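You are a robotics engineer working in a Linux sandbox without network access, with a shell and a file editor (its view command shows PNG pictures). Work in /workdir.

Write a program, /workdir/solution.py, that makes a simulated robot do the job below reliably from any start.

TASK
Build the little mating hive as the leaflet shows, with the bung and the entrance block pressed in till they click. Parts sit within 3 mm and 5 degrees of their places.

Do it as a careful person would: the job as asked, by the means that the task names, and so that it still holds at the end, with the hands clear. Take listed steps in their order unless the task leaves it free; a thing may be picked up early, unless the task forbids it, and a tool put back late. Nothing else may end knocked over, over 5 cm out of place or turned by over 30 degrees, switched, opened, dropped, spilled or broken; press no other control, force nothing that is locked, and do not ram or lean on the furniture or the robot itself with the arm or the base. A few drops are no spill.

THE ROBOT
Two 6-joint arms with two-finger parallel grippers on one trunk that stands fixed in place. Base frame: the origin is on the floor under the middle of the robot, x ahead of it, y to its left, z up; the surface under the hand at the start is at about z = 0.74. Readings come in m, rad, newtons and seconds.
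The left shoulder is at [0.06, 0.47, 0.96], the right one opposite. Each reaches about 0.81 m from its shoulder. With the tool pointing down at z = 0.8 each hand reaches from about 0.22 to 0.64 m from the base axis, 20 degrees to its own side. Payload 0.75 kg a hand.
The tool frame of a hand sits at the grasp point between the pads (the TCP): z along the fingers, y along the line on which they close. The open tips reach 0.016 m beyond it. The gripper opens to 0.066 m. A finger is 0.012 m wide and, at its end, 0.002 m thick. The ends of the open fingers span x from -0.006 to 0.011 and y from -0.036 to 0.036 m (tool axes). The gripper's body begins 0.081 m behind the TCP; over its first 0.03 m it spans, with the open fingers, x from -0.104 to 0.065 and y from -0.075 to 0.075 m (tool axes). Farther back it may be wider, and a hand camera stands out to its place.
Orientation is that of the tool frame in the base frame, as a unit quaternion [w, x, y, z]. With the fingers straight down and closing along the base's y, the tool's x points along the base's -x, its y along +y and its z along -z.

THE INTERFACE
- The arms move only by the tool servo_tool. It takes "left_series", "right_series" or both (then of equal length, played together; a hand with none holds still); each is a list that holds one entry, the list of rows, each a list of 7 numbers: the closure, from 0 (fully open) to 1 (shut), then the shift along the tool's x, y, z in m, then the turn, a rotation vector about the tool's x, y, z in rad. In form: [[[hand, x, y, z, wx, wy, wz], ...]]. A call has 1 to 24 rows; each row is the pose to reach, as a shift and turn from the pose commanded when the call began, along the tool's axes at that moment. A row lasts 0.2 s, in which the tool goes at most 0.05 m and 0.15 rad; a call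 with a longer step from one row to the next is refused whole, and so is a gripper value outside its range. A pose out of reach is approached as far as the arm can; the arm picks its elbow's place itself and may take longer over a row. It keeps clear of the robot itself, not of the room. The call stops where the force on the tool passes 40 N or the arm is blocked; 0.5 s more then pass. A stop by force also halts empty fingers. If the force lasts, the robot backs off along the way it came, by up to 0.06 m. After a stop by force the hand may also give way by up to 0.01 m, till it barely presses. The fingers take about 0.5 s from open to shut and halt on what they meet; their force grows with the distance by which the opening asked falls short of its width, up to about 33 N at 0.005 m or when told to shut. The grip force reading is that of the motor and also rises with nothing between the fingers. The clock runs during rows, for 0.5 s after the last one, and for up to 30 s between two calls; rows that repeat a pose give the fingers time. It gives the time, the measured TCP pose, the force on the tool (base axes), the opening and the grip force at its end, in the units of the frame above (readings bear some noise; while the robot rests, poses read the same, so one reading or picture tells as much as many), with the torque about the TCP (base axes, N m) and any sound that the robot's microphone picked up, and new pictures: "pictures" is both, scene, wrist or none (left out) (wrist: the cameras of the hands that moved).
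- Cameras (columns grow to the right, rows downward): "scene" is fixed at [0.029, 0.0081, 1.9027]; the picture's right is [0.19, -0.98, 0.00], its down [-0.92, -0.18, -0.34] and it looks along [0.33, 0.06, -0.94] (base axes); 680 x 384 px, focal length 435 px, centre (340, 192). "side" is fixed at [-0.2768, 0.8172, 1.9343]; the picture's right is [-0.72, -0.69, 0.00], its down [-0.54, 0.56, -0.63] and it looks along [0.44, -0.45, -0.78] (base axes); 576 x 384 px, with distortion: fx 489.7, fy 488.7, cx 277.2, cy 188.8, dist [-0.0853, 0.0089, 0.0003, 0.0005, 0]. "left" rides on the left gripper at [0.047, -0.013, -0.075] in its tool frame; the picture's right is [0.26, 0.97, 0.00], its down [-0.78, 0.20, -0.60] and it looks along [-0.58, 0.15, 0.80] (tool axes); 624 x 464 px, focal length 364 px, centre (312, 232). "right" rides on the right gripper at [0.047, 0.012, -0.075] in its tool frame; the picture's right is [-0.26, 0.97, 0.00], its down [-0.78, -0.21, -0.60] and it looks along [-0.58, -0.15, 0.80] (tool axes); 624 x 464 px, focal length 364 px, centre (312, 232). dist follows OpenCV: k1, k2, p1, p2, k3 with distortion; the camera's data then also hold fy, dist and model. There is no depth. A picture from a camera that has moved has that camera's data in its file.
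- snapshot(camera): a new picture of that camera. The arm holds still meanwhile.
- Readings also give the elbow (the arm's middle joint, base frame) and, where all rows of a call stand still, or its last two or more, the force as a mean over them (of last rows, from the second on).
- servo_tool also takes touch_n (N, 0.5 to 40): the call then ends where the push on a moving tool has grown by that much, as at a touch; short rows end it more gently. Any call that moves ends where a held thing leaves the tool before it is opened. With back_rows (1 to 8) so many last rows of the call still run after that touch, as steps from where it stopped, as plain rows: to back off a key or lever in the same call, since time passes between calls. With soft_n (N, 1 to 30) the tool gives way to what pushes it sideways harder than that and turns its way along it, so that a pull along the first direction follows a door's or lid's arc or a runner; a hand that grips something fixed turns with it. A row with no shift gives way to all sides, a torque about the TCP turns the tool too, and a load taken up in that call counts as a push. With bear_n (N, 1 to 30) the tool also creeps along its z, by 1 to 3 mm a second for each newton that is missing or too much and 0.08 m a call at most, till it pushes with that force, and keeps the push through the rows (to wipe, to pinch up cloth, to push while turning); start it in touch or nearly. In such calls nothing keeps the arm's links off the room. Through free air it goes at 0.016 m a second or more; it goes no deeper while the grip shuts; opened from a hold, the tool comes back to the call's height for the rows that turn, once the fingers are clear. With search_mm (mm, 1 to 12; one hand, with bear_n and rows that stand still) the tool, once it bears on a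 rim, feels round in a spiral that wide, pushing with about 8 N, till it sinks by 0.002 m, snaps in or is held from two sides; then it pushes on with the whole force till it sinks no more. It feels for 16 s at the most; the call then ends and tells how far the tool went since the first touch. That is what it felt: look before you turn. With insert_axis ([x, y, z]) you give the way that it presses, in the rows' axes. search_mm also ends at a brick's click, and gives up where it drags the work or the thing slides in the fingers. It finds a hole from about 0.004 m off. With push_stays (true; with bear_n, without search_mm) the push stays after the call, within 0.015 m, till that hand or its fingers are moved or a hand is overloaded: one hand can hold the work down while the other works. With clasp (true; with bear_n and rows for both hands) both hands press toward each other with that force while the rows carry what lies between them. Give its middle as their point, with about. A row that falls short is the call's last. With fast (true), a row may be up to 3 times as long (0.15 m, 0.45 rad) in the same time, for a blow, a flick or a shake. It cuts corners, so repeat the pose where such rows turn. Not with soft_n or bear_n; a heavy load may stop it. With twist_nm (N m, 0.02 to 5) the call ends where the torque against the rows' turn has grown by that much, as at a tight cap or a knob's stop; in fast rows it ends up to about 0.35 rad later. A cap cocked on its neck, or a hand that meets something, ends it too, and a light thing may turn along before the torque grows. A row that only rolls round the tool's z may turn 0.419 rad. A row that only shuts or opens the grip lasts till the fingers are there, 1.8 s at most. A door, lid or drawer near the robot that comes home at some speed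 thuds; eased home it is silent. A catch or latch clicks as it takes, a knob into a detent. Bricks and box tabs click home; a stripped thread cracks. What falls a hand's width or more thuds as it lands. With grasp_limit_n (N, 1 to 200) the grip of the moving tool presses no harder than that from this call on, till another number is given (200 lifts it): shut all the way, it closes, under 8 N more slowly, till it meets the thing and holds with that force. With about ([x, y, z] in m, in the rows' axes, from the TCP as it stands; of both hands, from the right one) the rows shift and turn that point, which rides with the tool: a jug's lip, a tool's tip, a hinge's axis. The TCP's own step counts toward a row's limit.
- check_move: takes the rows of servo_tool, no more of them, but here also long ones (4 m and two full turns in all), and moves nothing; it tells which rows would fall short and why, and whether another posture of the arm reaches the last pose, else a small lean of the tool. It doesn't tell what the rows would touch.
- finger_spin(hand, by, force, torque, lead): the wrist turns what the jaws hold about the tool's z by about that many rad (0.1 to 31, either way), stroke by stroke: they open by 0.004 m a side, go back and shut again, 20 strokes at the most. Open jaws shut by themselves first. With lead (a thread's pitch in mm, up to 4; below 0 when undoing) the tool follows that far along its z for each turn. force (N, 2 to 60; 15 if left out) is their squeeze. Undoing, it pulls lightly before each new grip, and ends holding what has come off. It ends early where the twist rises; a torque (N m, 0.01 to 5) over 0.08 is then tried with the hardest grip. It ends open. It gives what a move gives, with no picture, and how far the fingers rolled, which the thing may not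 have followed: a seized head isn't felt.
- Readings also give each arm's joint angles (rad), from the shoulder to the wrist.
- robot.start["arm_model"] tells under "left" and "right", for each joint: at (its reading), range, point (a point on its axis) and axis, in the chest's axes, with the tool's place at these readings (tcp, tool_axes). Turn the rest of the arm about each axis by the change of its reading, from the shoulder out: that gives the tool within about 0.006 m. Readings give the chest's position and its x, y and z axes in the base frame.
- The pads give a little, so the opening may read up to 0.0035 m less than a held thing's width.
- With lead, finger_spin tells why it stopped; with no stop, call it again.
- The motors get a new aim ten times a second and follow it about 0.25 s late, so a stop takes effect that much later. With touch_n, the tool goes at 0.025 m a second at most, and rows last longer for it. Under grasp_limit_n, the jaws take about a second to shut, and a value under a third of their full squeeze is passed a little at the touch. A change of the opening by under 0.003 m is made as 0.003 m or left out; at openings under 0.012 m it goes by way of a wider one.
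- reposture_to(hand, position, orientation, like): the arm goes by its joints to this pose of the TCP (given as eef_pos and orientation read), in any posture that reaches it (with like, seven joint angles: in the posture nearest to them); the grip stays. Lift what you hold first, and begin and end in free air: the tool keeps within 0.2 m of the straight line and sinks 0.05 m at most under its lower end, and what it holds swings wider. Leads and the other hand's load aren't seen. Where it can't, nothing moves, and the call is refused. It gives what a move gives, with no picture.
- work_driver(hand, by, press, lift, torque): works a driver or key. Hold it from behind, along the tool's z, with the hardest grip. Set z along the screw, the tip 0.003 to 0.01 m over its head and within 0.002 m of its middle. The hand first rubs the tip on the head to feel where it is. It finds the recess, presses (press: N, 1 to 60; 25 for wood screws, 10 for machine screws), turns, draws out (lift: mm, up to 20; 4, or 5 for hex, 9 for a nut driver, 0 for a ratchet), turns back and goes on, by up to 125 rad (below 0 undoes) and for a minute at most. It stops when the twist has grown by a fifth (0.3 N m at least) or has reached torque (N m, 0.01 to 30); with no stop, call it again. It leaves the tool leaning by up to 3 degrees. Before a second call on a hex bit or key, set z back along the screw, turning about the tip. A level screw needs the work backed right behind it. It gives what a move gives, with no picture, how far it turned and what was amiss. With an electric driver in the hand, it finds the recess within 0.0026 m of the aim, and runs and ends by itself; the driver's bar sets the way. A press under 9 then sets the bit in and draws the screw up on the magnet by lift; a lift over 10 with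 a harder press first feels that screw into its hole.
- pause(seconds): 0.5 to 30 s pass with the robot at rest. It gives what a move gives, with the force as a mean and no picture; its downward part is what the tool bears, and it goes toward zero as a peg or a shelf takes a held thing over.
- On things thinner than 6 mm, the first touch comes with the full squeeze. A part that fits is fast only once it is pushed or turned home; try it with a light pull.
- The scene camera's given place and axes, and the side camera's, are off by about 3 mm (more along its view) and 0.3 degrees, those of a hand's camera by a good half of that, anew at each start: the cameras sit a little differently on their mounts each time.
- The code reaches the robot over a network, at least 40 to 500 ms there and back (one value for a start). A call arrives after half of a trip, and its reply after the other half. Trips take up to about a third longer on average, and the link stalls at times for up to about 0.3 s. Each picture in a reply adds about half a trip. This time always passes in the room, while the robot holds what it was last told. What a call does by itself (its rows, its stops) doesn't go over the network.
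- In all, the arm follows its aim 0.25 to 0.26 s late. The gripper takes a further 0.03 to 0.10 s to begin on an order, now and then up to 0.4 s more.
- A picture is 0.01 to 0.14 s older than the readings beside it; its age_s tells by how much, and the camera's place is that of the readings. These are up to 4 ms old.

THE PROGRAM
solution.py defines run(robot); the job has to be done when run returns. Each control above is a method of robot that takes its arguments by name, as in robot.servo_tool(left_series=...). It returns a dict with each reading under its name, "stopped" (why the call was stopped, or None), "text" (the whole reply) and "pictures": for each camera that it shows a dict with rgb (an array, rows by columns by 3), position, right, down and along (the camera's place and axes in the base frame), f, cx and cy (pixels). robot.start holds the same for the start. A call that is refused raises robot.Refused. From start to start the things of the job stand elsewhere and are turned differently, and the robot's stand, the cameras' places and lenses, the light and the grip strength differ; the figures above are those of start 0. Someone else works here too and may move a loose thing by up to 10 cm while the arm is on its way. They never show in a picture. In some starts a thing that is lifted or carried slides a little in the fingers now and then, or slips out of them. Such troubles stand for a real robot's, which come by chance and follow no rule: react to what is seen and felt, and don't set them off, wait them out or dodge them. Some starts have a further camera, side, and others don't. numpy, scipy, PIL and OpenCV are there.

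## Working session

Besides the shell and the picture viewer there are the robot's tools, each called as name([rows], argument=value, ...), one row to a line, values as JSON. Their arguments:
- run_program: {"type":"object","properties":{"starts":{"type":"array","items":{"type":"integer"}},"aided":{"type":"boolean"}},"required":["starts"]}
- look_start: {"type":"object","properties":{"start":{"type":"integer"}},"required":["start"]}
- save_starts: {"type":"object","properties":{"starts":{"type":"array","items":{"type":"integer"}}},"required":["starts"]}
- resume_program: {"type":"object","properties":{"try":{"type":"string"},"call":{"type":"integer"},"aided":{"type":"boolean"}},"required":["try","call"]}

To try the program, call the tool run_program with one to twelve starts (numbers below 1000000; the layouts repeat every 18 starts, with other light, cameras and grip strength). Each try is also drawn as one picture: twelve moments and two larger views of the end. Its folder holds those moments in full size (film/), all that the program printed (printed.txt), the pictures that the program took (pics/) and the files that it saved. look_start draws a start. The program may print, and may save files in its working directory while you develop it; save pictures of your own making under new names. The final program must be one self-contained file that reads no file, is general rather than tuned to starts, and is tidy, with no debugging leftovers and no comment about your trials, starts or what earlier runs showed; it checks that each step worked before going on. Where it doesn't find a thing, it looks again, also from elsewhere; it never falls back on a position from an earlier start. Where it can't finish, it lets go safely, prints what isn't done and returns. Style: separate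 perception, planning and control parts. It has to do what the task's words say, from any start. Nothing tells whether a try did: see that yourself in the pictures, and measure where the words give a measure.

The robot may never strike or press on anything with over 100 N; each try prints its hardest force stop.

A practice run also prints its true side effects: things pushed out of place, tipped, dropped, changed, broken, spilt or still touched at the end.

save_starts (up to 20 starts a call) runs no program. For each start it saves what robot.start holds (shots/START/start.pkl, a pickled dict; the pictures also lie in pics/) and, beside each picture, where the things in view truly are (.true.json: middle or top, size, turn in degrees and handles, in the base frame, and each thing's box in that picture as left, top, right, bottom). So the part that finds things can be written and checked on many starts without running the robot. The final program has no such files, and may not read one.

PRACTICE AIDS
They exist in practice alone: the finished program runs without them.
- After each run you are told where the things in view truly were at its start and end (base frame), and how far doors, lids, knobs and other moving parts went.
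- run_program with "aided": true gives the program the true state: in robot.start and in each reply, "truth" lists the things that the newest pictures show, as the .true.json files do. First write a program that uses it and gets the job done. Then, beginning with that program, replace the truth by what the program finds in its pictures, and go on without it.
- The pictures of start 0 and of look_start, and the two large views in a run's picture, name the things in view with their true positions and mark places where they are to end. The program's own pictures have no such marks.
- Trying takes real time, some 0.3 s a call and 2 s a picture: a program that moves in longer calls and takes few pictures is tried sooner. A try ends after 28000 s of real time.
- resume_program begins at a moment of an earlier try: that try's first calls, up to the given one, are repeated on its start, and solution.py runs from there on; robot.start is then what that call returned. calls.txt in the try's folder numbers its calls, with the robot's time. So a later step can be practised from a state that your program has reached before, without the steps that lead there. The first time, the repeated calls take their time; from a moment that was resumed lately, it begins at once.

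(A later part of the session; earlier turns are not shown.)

```bash
cd /workdir; cat runs/020_start1/log.txt | cut -c1-200
```

```text
221 0s  CHECKPOINT block
221 0s  build block
223 366s   set_brace
225 371s    fit floor [225] 0.88 chi 4/7 0.84x34 0.99x15
229 374s   fit floor [229] 0.90 chi 11/9 0.89x108 0.93x47
229 374s   fit block [229] 1.00 chi 2/6 1.00x41
229 374s   held moved [-0.1  0.2  0.4  6.4  5.2  4.2] w 46.8
229 374s   offset [ -0.6 -36.6  26.6  -1.4  11.8   5.3] +- [0.15, 0.17, 0.29, 10.04, 10.52, 2.47]
229 374s   slide_in
231 377s    fit floor [231] 0.94 chi 6/6 0.98x19 0.92x68
231 377s    fit block [231] 0.96 chi 0/6 0.96x40
231 377s    held moved [ 0.   0.  -0.1  2.1 -3.1  0.9] w 46.8
231 377s    offset [  1.  -16.5   1.5 -10.1   0.1  -2.1] +- [0.15, 0.13, 0.23, 8.12, 8.92, 1.98]
242 391s   !! None ['heard: snap'] ['heard']
243 392s     press 237 [-432.9  -91.1  772.8] [-1.2 -1.3  1.4] [-426.5   67.6  791. ] [ 2.5  4.  -0.9] 
243 392s     press 238 [-433.6  -90.5  773.4] [ 1.6 -6.1  2.4] [-426.5   67.8  791. ] [-5.7  5.  -3. ] 
243 392s     press 239 [-433.3  -90.8  773.2] [  4.6 -14.8   0.9] [-427.2   67.7  792.1] [-8.8  6.8 -3.2] 
243 392s     press 240 [-433.9  -90.   773.6] [ -0.6 -14.3   1.1] [-425.9   68.2  790.5] [ 3.4 12.7 -0.7] 
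243 392s     press 241 [-434.5  -89.4  773.8] [  2.1 -19.7   4.4] [-426.6   68.3  791.4] [-1.9 13.1 -2.1] 
243 392s     press 242 [-434.2  -88.9  773.7] [ -0.4 -22.9   2.4] [-426.7   68.2  791.8] [-0.  17.1 -0.7] snap
243 392s     press 243 [-434.1  -89.   773.6] [-1.   0.5 -2.1] [-428.    68.1  793. ] [-9.8 -1.6 -2.6] 
244 393s   release
244 393s    let_go left block floor
249 398s    fit block [248, 249] 0.79 chi 12/19 0.77x27 0.89x74 1.00x12 0.69x27
249 398s  CHECKPOINT feeder
249 398s  build feeder
249 398s   locate left feeder
252 406s    fit feeder [252] 0.92 chi 11/6 0.92x83
252 406s   pick left feeder
254 409s    fit feeder [254] 0.83 chi 4/6 0.83x77
256 412s    close err [ 0.   0.8 -0.1  2.5  1.2  0.9] lean 0 q [117  55 154   0 105 116]
257 413s    width 5.0
260 416s    fit feeder [260] 0.89 chi 1/6 0.89x67
260 416s    held moved [ -0.    0.    1.4   0.4 -11.4  -2.2] w 5.0
265 430s   fit floor [264, 265] 0.94 chi 16/15 0.92x91 0.98x63 1.00x7 0.92x96
265 430s   fit feeder [264, 265] 0.91 chi 5/10 0.91x118
265 430s   held moved [-0.5 -0.1 -0.5  2.8  6.   1.6] w 5.0
265 430s   offset [  0.1  -2.5 134.4  -8.4   2.5   6.5] +- [0.13, 0.2, 0.11, 1.49, 1.74, 2.14]
265 430s   pass_gate
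268 433s    fit floor [267, 268] 0.93 chi 5/14 0.93x83 1.00x64 0.89x98
268 433s    fit feeder [267, 268] 0.79 chi 13/10 0.79x107
268 433s    held moved [-0.   0.   0.  -1.2  0.1 -0.2] w 5.0
268 433s    offset [  1.1  -0.4 107.5  -3.1   1.   -6.8] +- [0.08, 0.14, 0.1, 1.3, 1.45, 1.29]
277 440s    fit floor [276, 277] 0.93 chi 2/14 0.93x81 0.98x70 0.91x96
277 440s    fit feeder [276, 277] 0.83 chi 6/10 0.83x108
277 440s    held moved [ 0.1  0.1 -0.3  8.4  0.3  1.9] w 5.0
277 440s    offset [-0.4 -0.5 93.9 -2.8  5.4 -1.5] +- [0.09, 0.18, 0.11, 2.12, 1.5, 1.5]
277 440s   pass_gate
280 444s    fit floor [279, 280] 0.86 chi 18/18 0.85x91 0.89x93 1.00x4 0.84x134
280 444s    fit feeder [279, 280] 0.89 chi 3/7 0.89x90
280 444s    held moved [ 0.  -0.   0.  -1.1  0.  -0.4] w 5.0
280 444s    offset [-1.1 -0.8  7.8  2.9  6.   1.7] +- [0.12, 0.15, 0.11, 2.11, 1.4, 1.13]
289 452s    fit floor [288, 289] 0.84 chi 5/18 0.82x88 0.88x87 1.00x3 0.83x138
289 452s    fit feeder [288, 289] 0.91 chi 1/7 0.91x85
289 452s    held moved [-0.2  0.   0.5  6.2  0.5 -1.2] w 5.0
289 452s    offset [ 0.1  0.5 -0.8 -1.5  1.5 -1. ] +- [0.13, 0.4, 0.16, 5.82, 1.46, 2.05]
290 454s   release
290 454s    let_go left feeder floor
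295 458s    fit feeder [294, 295] 0.87 chi 17/21 0.83x95 0.92x84 0.90x90 1.00x11 0.88x119
295 458s  CHECKPOINT excluder
295 458s  build excluder
295 458s   locate right excluder
297 464s    fit excluder [297] 0.88 chi 8/22 0.90x68 0.90x116 0.86x85 0.76x15
297 464s   pick right excluder
300 472s    fit excluder [300] 0.73 chi 14/16 0.70x47 0.74x67 0.87x9 1.00x3
303 477s    close err [-0.4  0.3  1.1 -0.4 -4.   1.8] lean 44 q [ 149   -5  272 -112   88  252]
304 478s    width 10.8
307 483s    fit excluder [307] 1.00 chi 3/4 1.00x18
307 483s    held moved [ -0.3  -0.3   0.4  -5.5 -12.9  -2.7] w 10.8
307 483s   pass_on excluder
314 501s    fit excluder [313, 314] 0.93 chi 2/11 0.93x85
314 501s    held moved [-0.3 -0.  -0.2  3.3  3.9  3. ] w 10.8
317 502s    fit excluder [316, 317] 0.93 chi 11/10 0.93x86
317 502s    held moved [-0.3 -0.  -0.2 -0.  -0.3 -1.2] w 10.8
320 506s    close err [-0.6  0.7  0.9 -0.9 -0.5 -0.1] lean 22 q [ 90  30 144  37 118 209]
321 508s    width 10.8
327 516s   fit floor [326, 327] 0.94 chi 22/21 0.94x317 0.97x135 0.98x20 1.00x27 0.93x83 0.90x1 0.81x21
327 516s   fit excluder [326, 327] 0.84 chi 8/7 0.84x84
327 516s   held moved [ 1.  -0.1 -3.6 -0.7 -4.2  2.4] w 10.8
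327 516s   offset [ -1.6   2.4 132.2   9.6   5.8  -5.3] +- [0.14, 0.25, 0.15, 2.86, 1.39, 2.14]
327 516s   pass_gate
330 519s    fit floor [329, 330] 0.94 chi 4/20 0.95x324 0.96x129 1.00x13 1.00x29 0.93x57 0.64x1 0.76x25
330 519s    fit excluder [329, 330] 0.86 chi 3/7 0.86x83
330 519s    held moved [-0.   0.   0.2  0.1  1.  -0.1] w 10.8
330 519s    offset [ -0.2  -0.1 105.6  -1.4  -0.1  -2.2] +- [0.1, 0.18, 0.12, 2.11, 1.05, 1.61]
336 524s    fit floor [335, 336] 0.94 chi 2/20 0.95x319 0.97x119 0.97x13 1.00x28 0.93x48 0.74x30
336 524s    fit excluder [335, 336] 0.90 chi 1/7 0.90x81
336 524s    held moved [-0.   0.1  0.2  0.5 -0.2 -1. ] w 10.8
336 524s    offset [ 0.2  0.6 92.1 -1.6  2.2  1.8] +- [0.13, 0.23, 0.15, 2.91, 1.21, 2.16]
336 524s   pass_gate
339 528s    fit floor [338, 339] 0.94 chi 9/21 0.96x299 0.98x64 0.98x10 1.00x36 0.90x62 0.76x37
339 528s    fit excluder [338, 339] 0.97 chi 0/6 0.97x54
339 528s    held moved [ 0.1 -0.   0.  -0.2 -0.9  0.1] w 10.8
339 528s    offset [-0.5  0.7 26.9 -2.   2.5  7.3] +- [0.12, 0.21, 0.14, 2.53, 1.07, 1.79]
348 538s    fit floor [347, 348] 0.92 chi 6/16 0.94x273 0.86x50 1.00x10 1.00x34 0.97x43 0.80x63
348 538s    fit excluder [347, 348] 0.98 chi 1/7 0.98x39
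348 538s    held moved [-0.2  0.1  0.4 -4.1 -9.  -2.9] w 10.8
348 538s    offset [ 0.2 -0.6 -0.4 -1.4  0.3 -0.1] +- [0.21, 0.54, 0.29, 8.91, 1.74, 3.27]
349 540s   release
349 540s    let_go left excluder floor
354 544s    fit excluder [353, 354] 0.88 chi 12/24 0.96x57 0.95x283 0.84x45 0.95x17 0.95x42 0.95x98 0.42x79
354 544s  CHECKPOINT frame 1
354 544s  build frame 1
354 544s   locate right frame 1
356 548s    fit frame 1 [356] 0.88 chi 9/24 0.85x87 0.90x114 0.92x75 0.90x27 0.74x15
356 548s   pick right frame 1
359 558s    fit frame 1 [359] 0.73 chi 14/13 0.74x65 0.65x113 0.97x13
362 562s    close err [-0.9 -0.5  0.6  1.2 -1.2 -2.5] lean 44 q [ 149    6  256 -108   91  245]
363 563s    width 15.1
366 568s    fit frame 1 [366] 0.87 chi 2/6 0.87x32
366 568s    held moved [ -0.9  -0.3  -0.2 -12.1   1.7  -4.9] w 15.1
366 568s   pass_on frame 1
372 585s    fit frame 1 [371, 372] 0.80 chi 3/11 0.80x124
372 585s    held moved [ 0.  -0.   0.6  1.8 20.8  7.9] w 15.1
375 587s    fit frame 1 [374, 375] 0.87 chi 3/11 0.87x122
375 587s    held moved [-0.  -0.   0.  -0.2  2.9  1.2] w 15.1
378 591s    close err [-0.8 -0.8  0.2  1.  -3.6 -5.2] lean 11 q [ 99  33 138  16 125 251]
379 592s    width 15.1
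386 606s   fit floor [385, 386] 0.86 chi 33/24 0.93x124 0.92x103 1.00x21 1.00x4 0.82x122 0.45x31 0.93x53
386 606s   fit frame 1 [385, 386] 0.77 chi 17/9 0.77x143
386 606s   held moved [  2.1  -0.   -1.8  -0.7 -37.3   3.3] w 15.1
386 606s   offset [ -0.6   0.9 123.1  43.   -2.  -12.9] +- [0.08, 0.13, 0.1, 1.4, 1.09, 1.27]
386 606s   pass_gate
389 609s    fit floor [388, 389] 0.85 chi 10/24 0.88x122 0.92x122 1.00x19 1.00x1 0.79x114 0.52x28 0.89x51
389 609s    fit frame 1 [388, 389] 0.82 chi 4/8 0.82x139
389 609s    held moved [-0.1  0.  -0.  -0.1  0.2 -1.1] w 15.1
389 609s    offset [ -0.7  -0.4 101.4  -2.6  -2.1  -0. ] +- [0.06, 0.1, 0.09, 1.12, 0.87, 0.95]
398 617s    fit floor [397, 398] 0.85 chi 4/23 0.89x114 0.88x127 1.00x20 0.82x107 0.56x20 0.89x51
398 617s    fit frame 1 [397, 398] 0.84 chi 1/8 0.84x134
398 617s    held moved [ 0.   0.1  0.2 -0.6  0.6 -2. ] w 15.1
398 617s    offset [-1.2  0.4 84.6  3.3  4.5  1.2] +- [0.07, 0.12, 0.1, 1.46, 0.95, 1.19]
398 617s   pass_gate
401 621s    fit floor [400, 401] 0.89 chi 5/20 0.96x83 0.91x107 1.00x21 0.84x106 0.53x13 0.96x27
401 621s    fit frame 1 [400, 401] 0.85 chi 3/7 0.85x104
401 621s    held moved [-0.1  0.   0.  -0.2  1.2 -1. ] w 15.1
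401 621s    offset [-0.7  0.5 25.9 -4.   4.   2.6] +- [0.06, 0.11, 0.1, 1.25, 0.87, 1.03]
409 629s    fit floor [408, 409] 0.83 chi 18/19 0.93x82 0.67x87 0.86x23 0.90x97 0.44x14 0.95x27
409 629s    fit frame 1 [408, 409] 0.89 chi 1/7 0.89x82
409 629s    held moved [  0.2  -0.1   0.5   2.2 -14.3   2. ] w 15.1
409 629s    offset [ 1.  -0.   0.2  9.6 -9.4  1.7] +- [0.09, 0.19, 0.15, 3.88, 1.1, 1.69]
410 632s   release
410 632s    let_go left frame 1 floor
415 636s    fit frame 1 [414, 415] 0.87 chi 10/24 0.89x112 0.90x98 0.86x100 1.00x34 0.88x123 0.49x14 0.85x36
415 636s  CHECKPOINT frame 2
415 636s  build frame 2
415 636s   locate right frame 2
417 642s    fit frame 2 [417] 0.84 chi 20/18 0.80x102 0.91x134 0.94x43 0.99x33
417 642s   pick right frame 2
420 649s    fit frame 2 [420] 0.77 chi 12/15 0.87x67 0.68x139 0.74x12 0.72x6
422 650s    fit frame 2 [422] 0.78 chi 7/15 0.85x67 0.68x141 0.89x10 0.72x4
424 653s    close err [-0.3  0.  -0.2 -2.9 -0.  -2.5] lean 44 q [ 149   16  239 -104   93  238]
425 655s    width 15.1
428 659s    fit frame 2 [428] 0.93 chi 1/6 0.93x33
428 659s    held moved [-0.6 -0.1  0.1  8.3 -2.   1.9] w 15.1
428 659s   pass_on frame 2
434 675s    fit frame 2 [433, 434] 0.92 chi 5/11 0.92x124
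434 675s    held moved [ 0.1  0.1  0.2 -1.4 12.2  1.1] w 15.1
436 679s    close err [-0.5 -0.  -0.9  5.5  5.2 -3.5] lean 11 q [100  33 136  15 126 253]
437 680s    width 15.1
444 696s   fit floor [443, 444] 0.82 chi 21/24 0.83x112 0.89x99 0.86x23 0.79x18 0.90x101 0.92x10 0.48x73 0.85x78 0.90x71
444 696s   fit frame 2 [443, 444] 0.82 chi 16/9 0.82x125
444 696s   held moved [  3.7  -0.2  -3.5 -10.2 -13.8   2.1] w 15.1
444 696s   offset [ -2.5   1.8 124.7  21.7  13.2  -8.3] +- [0.09, 0.16, 0.11, 2.61, 1.19, 1.35]
444 696s   pass_gate
447 699s    fit floor [446, 447] 0.85 chi 18/24 0.83x97 0.92x120 1.00x20 0.74x14 0.92x91 1.00x10 0.50x71 0.86x73 0.96x57
447 699s    fit frame 2 [446, 447] 0.84 chi 7/8 0.84x127
447 699s    held moved [-0.2  0.   0.1 -0.4  2.5 -1.1] w 15.1
447 699s    offset [-0.1 -0.2 99.   2.8  3.   1.5] +- [0.06, 0.11, 0.1, 1.33, 0.9, 0.98]
456 707s    fit floor [455, 456] 0.84 chi 6/24 0.85x90 0.92x124 1.00x15 0.61x7 0.89x86 0.75x10 0.50x72 0.89x74 0.90x53
456 707s    fit frame 2 [455, 456] 0.89 chi 5/8 0.89x135
456 707s    held moved [-0.3  0.1  0.8  4.5 -9.4 -2. ] w 15.1
456 707s    offset [-0.4  1.  84.   5.6 -2.7  8.1] +- [0.07, 0.12, 0.1, 1.36, 0.99, 1.17]
456 707s   pass_gate
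459 711s    fit floor [458, 459] 0.85 chi 6/24 0.93x83 0.86x107 1.00x21 0.46x3 0.91x84 0.91x10 0.47x53 0.87x67 0.86x51
459 711s    fit frame 2 [458, 459] 0.86 chi 10/7 0.86x105
459 711s    held moved [-0.2  0.   0.3  0.5  1.2 -0.6] w 15.1
459 711s    offset [-1.1  0.9 24.9 -5.  -0.6  6. ] +- [0.05, 0.1, 0.09, 1.21, 0.89, 1.02]
468 720s    fit floor [467, 468] 0.77 chi 21/24 0.83x84 0.68x96 1.00x22 0.45x4 0.85x78 0.89x10 0.42x52 0.76x54 0.88x53
468 720s    fit frame 2 [467, 468] 0.90 chi 5/7 0.90x86
468 720s    held moved [ 0.4  0.1  0.1  6.3 35.6  2. ] w 15.1
468 720s    offset [  1.   -4.8   2.7 -42.1  -5.    1.5] +- [0.08, 0.17, 0.13, 2.27, 1.08, 1.6]
471 723s    fit floor [470, 471] 0.74 chi 16/24 0.83x84 0.74x111 0.92x20 0.27x4 0.76x85 0.91x10 0.44x51 0.75x67 0.80x45
471 723s    fit frame 2 [470, 471] 0.90 chi 2/7 0.90x102
471 723s    held moved [-0.1 -0.   0.1  0.6  1.3 -0.1] w 15.1
471 723s    offset [ 0.9 -0.7 23.  -4.3  4.4  2.2] +- [0.06, 0.12, 0.1, 1.53, 0.94, 1.17]
480 732s    fit floor [479, 480] 0.75 chi 7/24 0.81x85 0.64x93 1.00x22 0.13x4 0.81x78 0.86x10 0.39x52 0.77x55 0.93x50
480 732s    fit frame 2 [479, 480] 0.92 chi 1/7 0.92x83
480 732s    held moved [ 0.3  0.   0.2 -0.3 -8.3 -1.6] w 15.1
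480 732s    offset [ 0.  -0.6  0.3  4.9  2.2 -1.8] +- [0.08, 0.18, 0.14, 3.22, 1.07, 1.62]
481 735s   release
481 735s    let_go left frame 2 floor
486 738s    fit frame 2 [485, 486] 0.79 chi 14/24 0.94x109 0.79x90 0.76x102 0.63x23 0.57x4 0.85x109 0.81x13 0.45x54 0.84x83 0.85x63
486 738s  CHECKPOINT frame 3
486 738s  build frame 3
486 738s   locate right frame 3
488 743s    fit frame 3 [488] 0.85 chi 22/16 0.82x101 0.89x143 0.81x97
488 743s   pick right frame 3
491 752s    fit frame 3 [491] 0.85 chi 6/13 0.83x64 0.88x105 0.86x9
493 753s    fit frame 3 [493] 0.90 chi 3/13 0.91x66 0.90x112 0.87x9
497 758s    close err [-1.1 -0.4 -0.5  1.5 -4.1 -3.3] lean 44 q [ 149   27  221 -100   98  230]
498 759s    width 15.1
501 763s    fit frame 3 [501] 0.84 chi 3/6 0.84x37
501 763s    held moved [ -1.6  -0.2   0.3 -15.4   7.7  -2.1] w 15.1
501 763s   pass_on frame 3
506 775s    fit frame 3 [505, 506] 0.85 chi 6/11 0.85x120
506 775s    held moved [ 0.2  0.1  0.   2.2 16.9  2.7] w 15.1
509 777s    fit frame 3 [508, 509] 0.84 chi 2/11 0.84x124
509 777s    held moved [ 0.1  0.  -0.3  0.4 -3.7  0.6] w 15.1
511 780s    close err [-0.8  1.6 -0.6 -4.3 -2.8  2.4] lean 11 q [100  33 134  14 130 253]
512 782s    width 15.1
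519 796s   fit floor [518, 519] 0.75 chi 24/23 0.80x190 0.61x80 0.64x24 0.54x28 0.71x75 0.96x10 0.54x57 0.81x59 0.81x62 0.94x64
519 796s   fit frame 3 [518, 519] 0.82 chi 8/9 0.82x143
519 796s   held moved [  1.8  -0.3  -3.    1.  -26.2   8.9] w 15.1
519 796s   offset [  1.1   3.  125.1  27.2  -2.9   5.3] +- [0.07, 0.15, 0.11, 1.54, 0.99, 1.1]
519 796s   pass_gate
522 799s    fit floor [521, 522] 0.74 chi 11/24 0.77x184 0.68x90 0.63x23 0.45x28 0.76x64 0.94x10 0.49x54 0.86x56 0.81x60 0.87x50
522 799s    fit frame 3 [521, 522] 0.84 chi 13/7 0.84x131
522 799s    held moved [ 0.2  0.   0.2 -0.7 -1.  -0.2] w 15.1
522 799s    offset [-1.1  0.8 99.7  3.4  0.6  1.6] +- [0.05, 0.11, 0.09, 1.2, 0.8, 0.86]
530 806s    fit floor [529, 530] 0.73 chi 13/24 0.73x160 0.70x97 0.66x23 0.68x26 0.75x62 1.00x10 0.49x55 0.74x60 0.81x56 0.87x41
530 806s    fit frame 3 [529, 530] 0.84 chi 1/7 0.84x130
530 806s    held moved [ 0.1  0.  -0.3 -1.8  1.3 -1.6] w 15.1
530 806s    offset [ 0.2 -0.7 84.9 -1.5  2.5  3.4] +- [0.06, 0.15, 0.12, 1.66, 0.9, 1.16]
530 806s   pass_gate
533 810s    fit floor [532, 533] 0.76 chi 3/21 0.76x131 0.85x85 1.00x14 0.49x14 0.72x55 0.86x7 0.58x37 0.73x72 0.75x45 0.86x56
533 810s    fit frame 3 [532, 533] 0.82 chi 7/7 0.82x99
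533 810s    held moved [-0.   0.   0.2  0.2  1.1 -0.8] w 15.1
533 810s    offset [-0.3 -0.2 24.9 -3.8  1.3 -0.1] +- [0.05, 0.12, 0.11, 1.41, 0.82, 1.0]
542 820s    fit floor [541, 542] 0.74 chi 5/17 0.74x120 0.82x83 1.00x14 0.34x14 0.73x46 0.88x7 0.58x29 0.64x65 0.80x33 0.80x54
542 820s    fit frame 3 [541, 542] 0.88 chi 4/8 0.88x79
542 820s    held moved [ 0.   0.1  0.1 -1.2 23.2  0.9] w 15.1
542 820s    offset [  0.2  -2.8   1.4 -27.9  -5.3  -4.8] +- [0.07, 0.21, 0.16, 2.5, 1.08, 1.57]
543 822s   release
543 822s    let_go left frame 3 floor
548 826s    fit frame 3 [547, 548] 0.78 chi 15/24 0.94x104 0.76x146 0.75x68 1.00x22 0.49x15 0.78x89 0.81x10 0.50x61 0.81x74 0.71x46 0.92x64
548 826s  CHECKPOINT frame 4
548 826s  build frame 4
548 826s   locate right frame 4
550 831s    fit frame 4 [550] 0.85 chi 6/11 0.81x93 0.88x169
550 831s   pick right frame 4
554 844s    fit frame 4 [554] 0.91 chi 2/9 0.93x66 0.88x84
557 849s    close err [-0.2 -0.1  0.1 -1.6 -5.3  3.3] lean 44 q [  68   79  123   52  170 -245]
558 850s    width 15.1
561 853s    fit frame 4 [561] 0.84 chi 1/6 0.84x35
561 853s    held moved [  0.1  -0.1  -0.5 -14.4   9.7  -3.6] w 15.1
561 853s   pass_on frame 4
566 867s    fit frame 4 [565, 566] 0.81 chi 5/11 0.81x128
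566 867s    held moved [0.  0.1 0.2 3.3 4.1 3. ] w 15.1
569 869s    fit frame 4 [568, 569] 0.83 chi 4/11 0.83x124
569 869s    held moved [ 0.   0.  -0.1  0.4  2.5  0.8] w 15.1
571 873s    close err [ 0.8 -0.9  0.5  0.7  1.1  1.2] lean 11 q [102  33 130  10 132 257]
572 874s    width 15.1
579 890s   fit floor [578, 579] 0.79 chi 32/23 0.91x248 0.55x39 1.00x27 0.46x24 0.67x94 0.43x51 0.76x50 0.76x47 0.86x67 0.92x37
579 890s   fit frame 4 [578, 579] 0.85 chi 31/8 0.85x125
579 890s   held moved [  1.1   0.2  -3.6   0.8 -19.1  -4.9] w 15.1
579 890s   offset [  0.9   0.5 124.6 -11.8  10.5  -0.5] +- [0.08, 0.18, 0.1, 1.97, 1.2, 1.31]
579 890s   pass_gate
582 893s    fit floor [581, 582] 0.79 chi 12/22 0.91x233 0.55x39 1.00x26 0.43x22 0.69x88 0.48x47 0.68x46 0.72x48 0.89x61 0.90x26
582 893s    fit frame 4 [581, 582] 0.88 chi 5/8 0.88x127
582 893s    held moved [ 0.  -0.   0.2  0.3 -0.7  1.1] w 15.1
582 893s    offset [ -0.6   0.4 100.8   1.    3.8  -0.6] +- [0.06, 0.13, 0.09, 1.42, 0.94, 0.92]
591 902s    fit floor [590, 591] 0.78 chi 10/22 0.90x219 0.55x39 1.00x26 0.37x21 0.66x81 0.50x41 0.72x45 0.75x45 0.90x57 0.92x17
591 902s    fit frame 4 [590, 591] 0.88 chi 4/8 0.88x126
591 902s    held moved [ 0.2 -0.  -0.2  0.  -1.2 -0.2] w 15.1
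591 902s    offset [ 0.2  0.3 86.   0.9 -0.3  0.1] +- [0.07, 0.17, 0.12, 1.93, 1.06, 1.18]
591 902s   pass_gate
594 905s    fit floor [593, 594] 0.78 chi 11/23 0.91x170 0.57x39 1.00x14 0.56x14 0.72x50 0.45x41 0.79x53 0.76x27 0.83x56 0.78x43
594 905s    fit frame 4 [593, 594] 0.82 chi 7/7 0.82x73
594 905s    held moved [ 0.3  0.   0.2 -0.6 -3.1  0.1] w 15.1
594 905s    offset [ 1.8  0.9 25.  -3.2 -3.2  3.2] +- [0.07, 0.14, 0.12, 1.64, 0.96, 1.07]
602 914s    fit floor [601, 602] 0.75 chi 13/22 0.94x155 0.65x39 0.58x14 0.72x31 0.26x3 0.44x40 0.77x47 0.69x20 0.64x56
602 914s    fit frame 4 [601, 602] 0.86 chi 2/6 0.86x53
602 914s    held moved [  1.1   0.    0.2   5.2 -10.4   2.4] w 15.3
602 914s    offset [  0.   -0.3   0.2 -11.3   0.2 -10.7] +- [0.12, 0.24, 0.23, 5.01, 1.21, 2.51]
603 916s   release
603 916s    let_go left frame 4 floor
608 920s    fit frame 4 [607, 608] 0.81 chi 20/24 0.91x73 0.91x192 0.80x55 0.88x15 0.79x24 0.82x42 0.61x45 0.45x54 0.76x51 0.77x62 0.85x121
608 920s  CHECKPOINT crown
608 920s  build crown
608 920s   locate left crown
610 925s    fit crown [610] 0.96 chi 2/6 0.96x96
610 925s   pick left crown
612 930s    fit crown [612] 0.84 chi 7/6 0.84x89
614 931s    fit crown [614] 0.82 chi 3/6 0.82x104
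617 936s    close err [-1.   0.4  0.  -1.   1.  -1.3] lean 0 q [   5   22  249    0   43 -123]
618 937s    width 17.4
621 940s    fit crown [621] 0.84 chi 2/6 0.84x52
621 940s    held moved [ 1.5 -0.2  0.2 -2.4 -4.2 -0.6] w 17.4
625 947s   fit floor [624, 625] 0.78 chi 6/10 0.96x82 0.33x54 1.00x4 0.57x29 0.29x8 1.00x6 0.88x10 0.98x8 0.78x10
625 947s   fit crown [624, 625] 0.79 chi 5/12 0.79x189
625 947s   held moved [ 0.   0.1 -0.   0.7 -0.3 -1.2] w 17.4
625 947s   offset [ -4.4   1.8  46.7 -11.7   4.7   2.4] +- [0.09, 0.19, 0.12, 1.14, 0.84, 0.91]
625 947s   pass_gate
628 950s    fit floor [627, 628] 0.77 chi 2/7 0.97x67 0.36x54 0.53x6 0.01x4 1.00x4 0.81x6 0.90x4 0.86x6
628 950s    fit crown [627, 628] 0.79 chi 2/12 0.79x180
628 950s    held moved [-0.  -0.   0.  -0.3 -0.1  0.4] w 17.4
628 950s    offset [-0.9  0.5 33.2 -1.5  2.  -4.1] +- [0.11, 0.17, 0.13, 1.01, 0.81, 0.89]
637 958s    fit floor [636, 637] 0.87 chi 1/6 0.99x81 0.42x53
637 958s    fit crown [636, 637] 0.81 chi 1/12 0.81x159
637 958s    held moved [ 0.  -0.1  0.   1.   2.1  1.6] w 17.4
637 958s    offset [ 0.3  0.6 16.7 -1.   0.5  0.3] +- [0.14, 0.19, 0.15, 1.24, 1.05, 1.2]
638 961s   release
638 961s    let_go left crown floor
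643 964s    fit crown [642, 643] 0.84 chi 8/18 0.79x181 0.94x112 0.50x32
643 964s  CHECKPOINT bung
643 964s  build bung
643 964s   locate left bung
645 971s    fit bung [645] 0.96 chi 2/4 0.96x40
645 971s   pick left bung
648 978s    fit bung [648] 0.99 chi 1/4 0.99x39
651 981s    close err [ 1.2 -0.4  1.1  2.6 -0.5 -0.1] lean 0 q [-49  55 185   0  74 -49]
652 983s    width 30.2
655 985s    fit bung [655] 0.87 chi 0/5 0.87x31
655 985s    held moved [-0.2 -0.1 -0.2  2.8 -2.7  0.1] w 30.2
660 995s   fit floor [659, 660] 0.89 chi 4/19 0.93x190 0.41x7 0.98x12 0.85x127
660 995s   fit bung [659, 660] 0.87 chi 1/7 0.87x41
660 995s   held moved [-0.1 -0.   0.3  2.4  0.4  0. ] w 30.2
660 995s   offset [-4.5  3.1 40.4  1.5 19.4 -0.1] +- [0.14, 0.2, 0.13, 5.53, 4.79, 17.1]
660 995s   pass_gate
663 998s    fit floor [662, 663] 0.88 chi 4/18 0.92x188 0.39x7 1.00x12 0.84x119
663 998s    fit bung [662, 663] 0.83 chi 1/7 0.83x41
663 998s    held moved [ 0.   0.   0.   0.   0.3 -0. ] w 30.2
663 998s    offset [ 0.3 -1.6 14.2  1.3 -2.5  5.9] +- [0.11, 0.17, 0.13, 4.35, 3.51, 17.06]
672 1006s    fit floor [671, 672] 0.86 chi 7/18 0.89x187 0.46x7 0.99x12 0.83x106
672 1006s    fit bung [671, 672] 0.80 chi 1/6 0.80x39
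672 1006s    held moved [-0.   0.   0.1 -4.5 -0.7 -0. ] w 30.2
672 1006s    offset [-0.3  0.   4.2 11.7  1.  -4. ] +- [0.14, 0.19, 0.14, 6.03, 4.59, 20.03]
675 1009s    FAIL floor [674, 675] 0.70 chi 5/18 0.92x187 0.46x7 0.89x12 0.34x111
675 1009s    FAIL floor [674, 675] 0.69 chi 5/18 0.91x187 0.46x7 0.89x12 0.34x111
675 1009s    TROUBLE in pass_gate the hive is not where it was
675 1009s   TROUBLE in build the hive is not where it was
675 1009s  Traceback (most recent call last):
  File "solution.py", line 2031, in run
    try: script(D.job, tag, *extra)
         ~~~~~~^^^^^^^^^^^^^^^^^^^^
  File "solution.py", line 2052, in script
    job.build(name)
    ~~~~~~~~~^^^^^^
  File "solution.py", line 1995, in g
    try: return f(s, *a, **k)
                ~^^^^^^^^^^^^
  File "solution.py", line 1765, in build
    {'block': BlockFitting, 'bung': BungFitting}.get(name, Fitting)(self, thing).fit()
    ~~~~~~~~~~~~~~~~~~~~~~~~~~~~~~~~~~~~~~~~~~~~~~~~~~~~~~~~~~~~~~~~~~~~~~~~~~~~~~~~^^
  File "solution.py", line 1878, in fit
    self.pass_gate(self.gates[0])
    ~~~~~~~~~~~~~~^^^^^^^^^^^^^^^
  File "solution.py", line 1995, in g
    try: return f(s, *a, **k)
                ~^^^^^^^^^^^^
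  File "solution.py", line 1813, in pass_gate
    self.look()
    ~~~~~~~~~^^
  File "solution.py", line 2014, in look
    r = _look(s, *a, **k); log('offset', s.offset() * 1e3, '+-', (s.world.spread(s.thing, s.floor, s.foot) * 1e3).round(2).tolist()); return r
  File "solution.py", line 1800, in look
    raise Trouble('the hive is not where it was')
sol.Trouble: the hive is not where it was

675 1009s  CHECKPOINT crash
```

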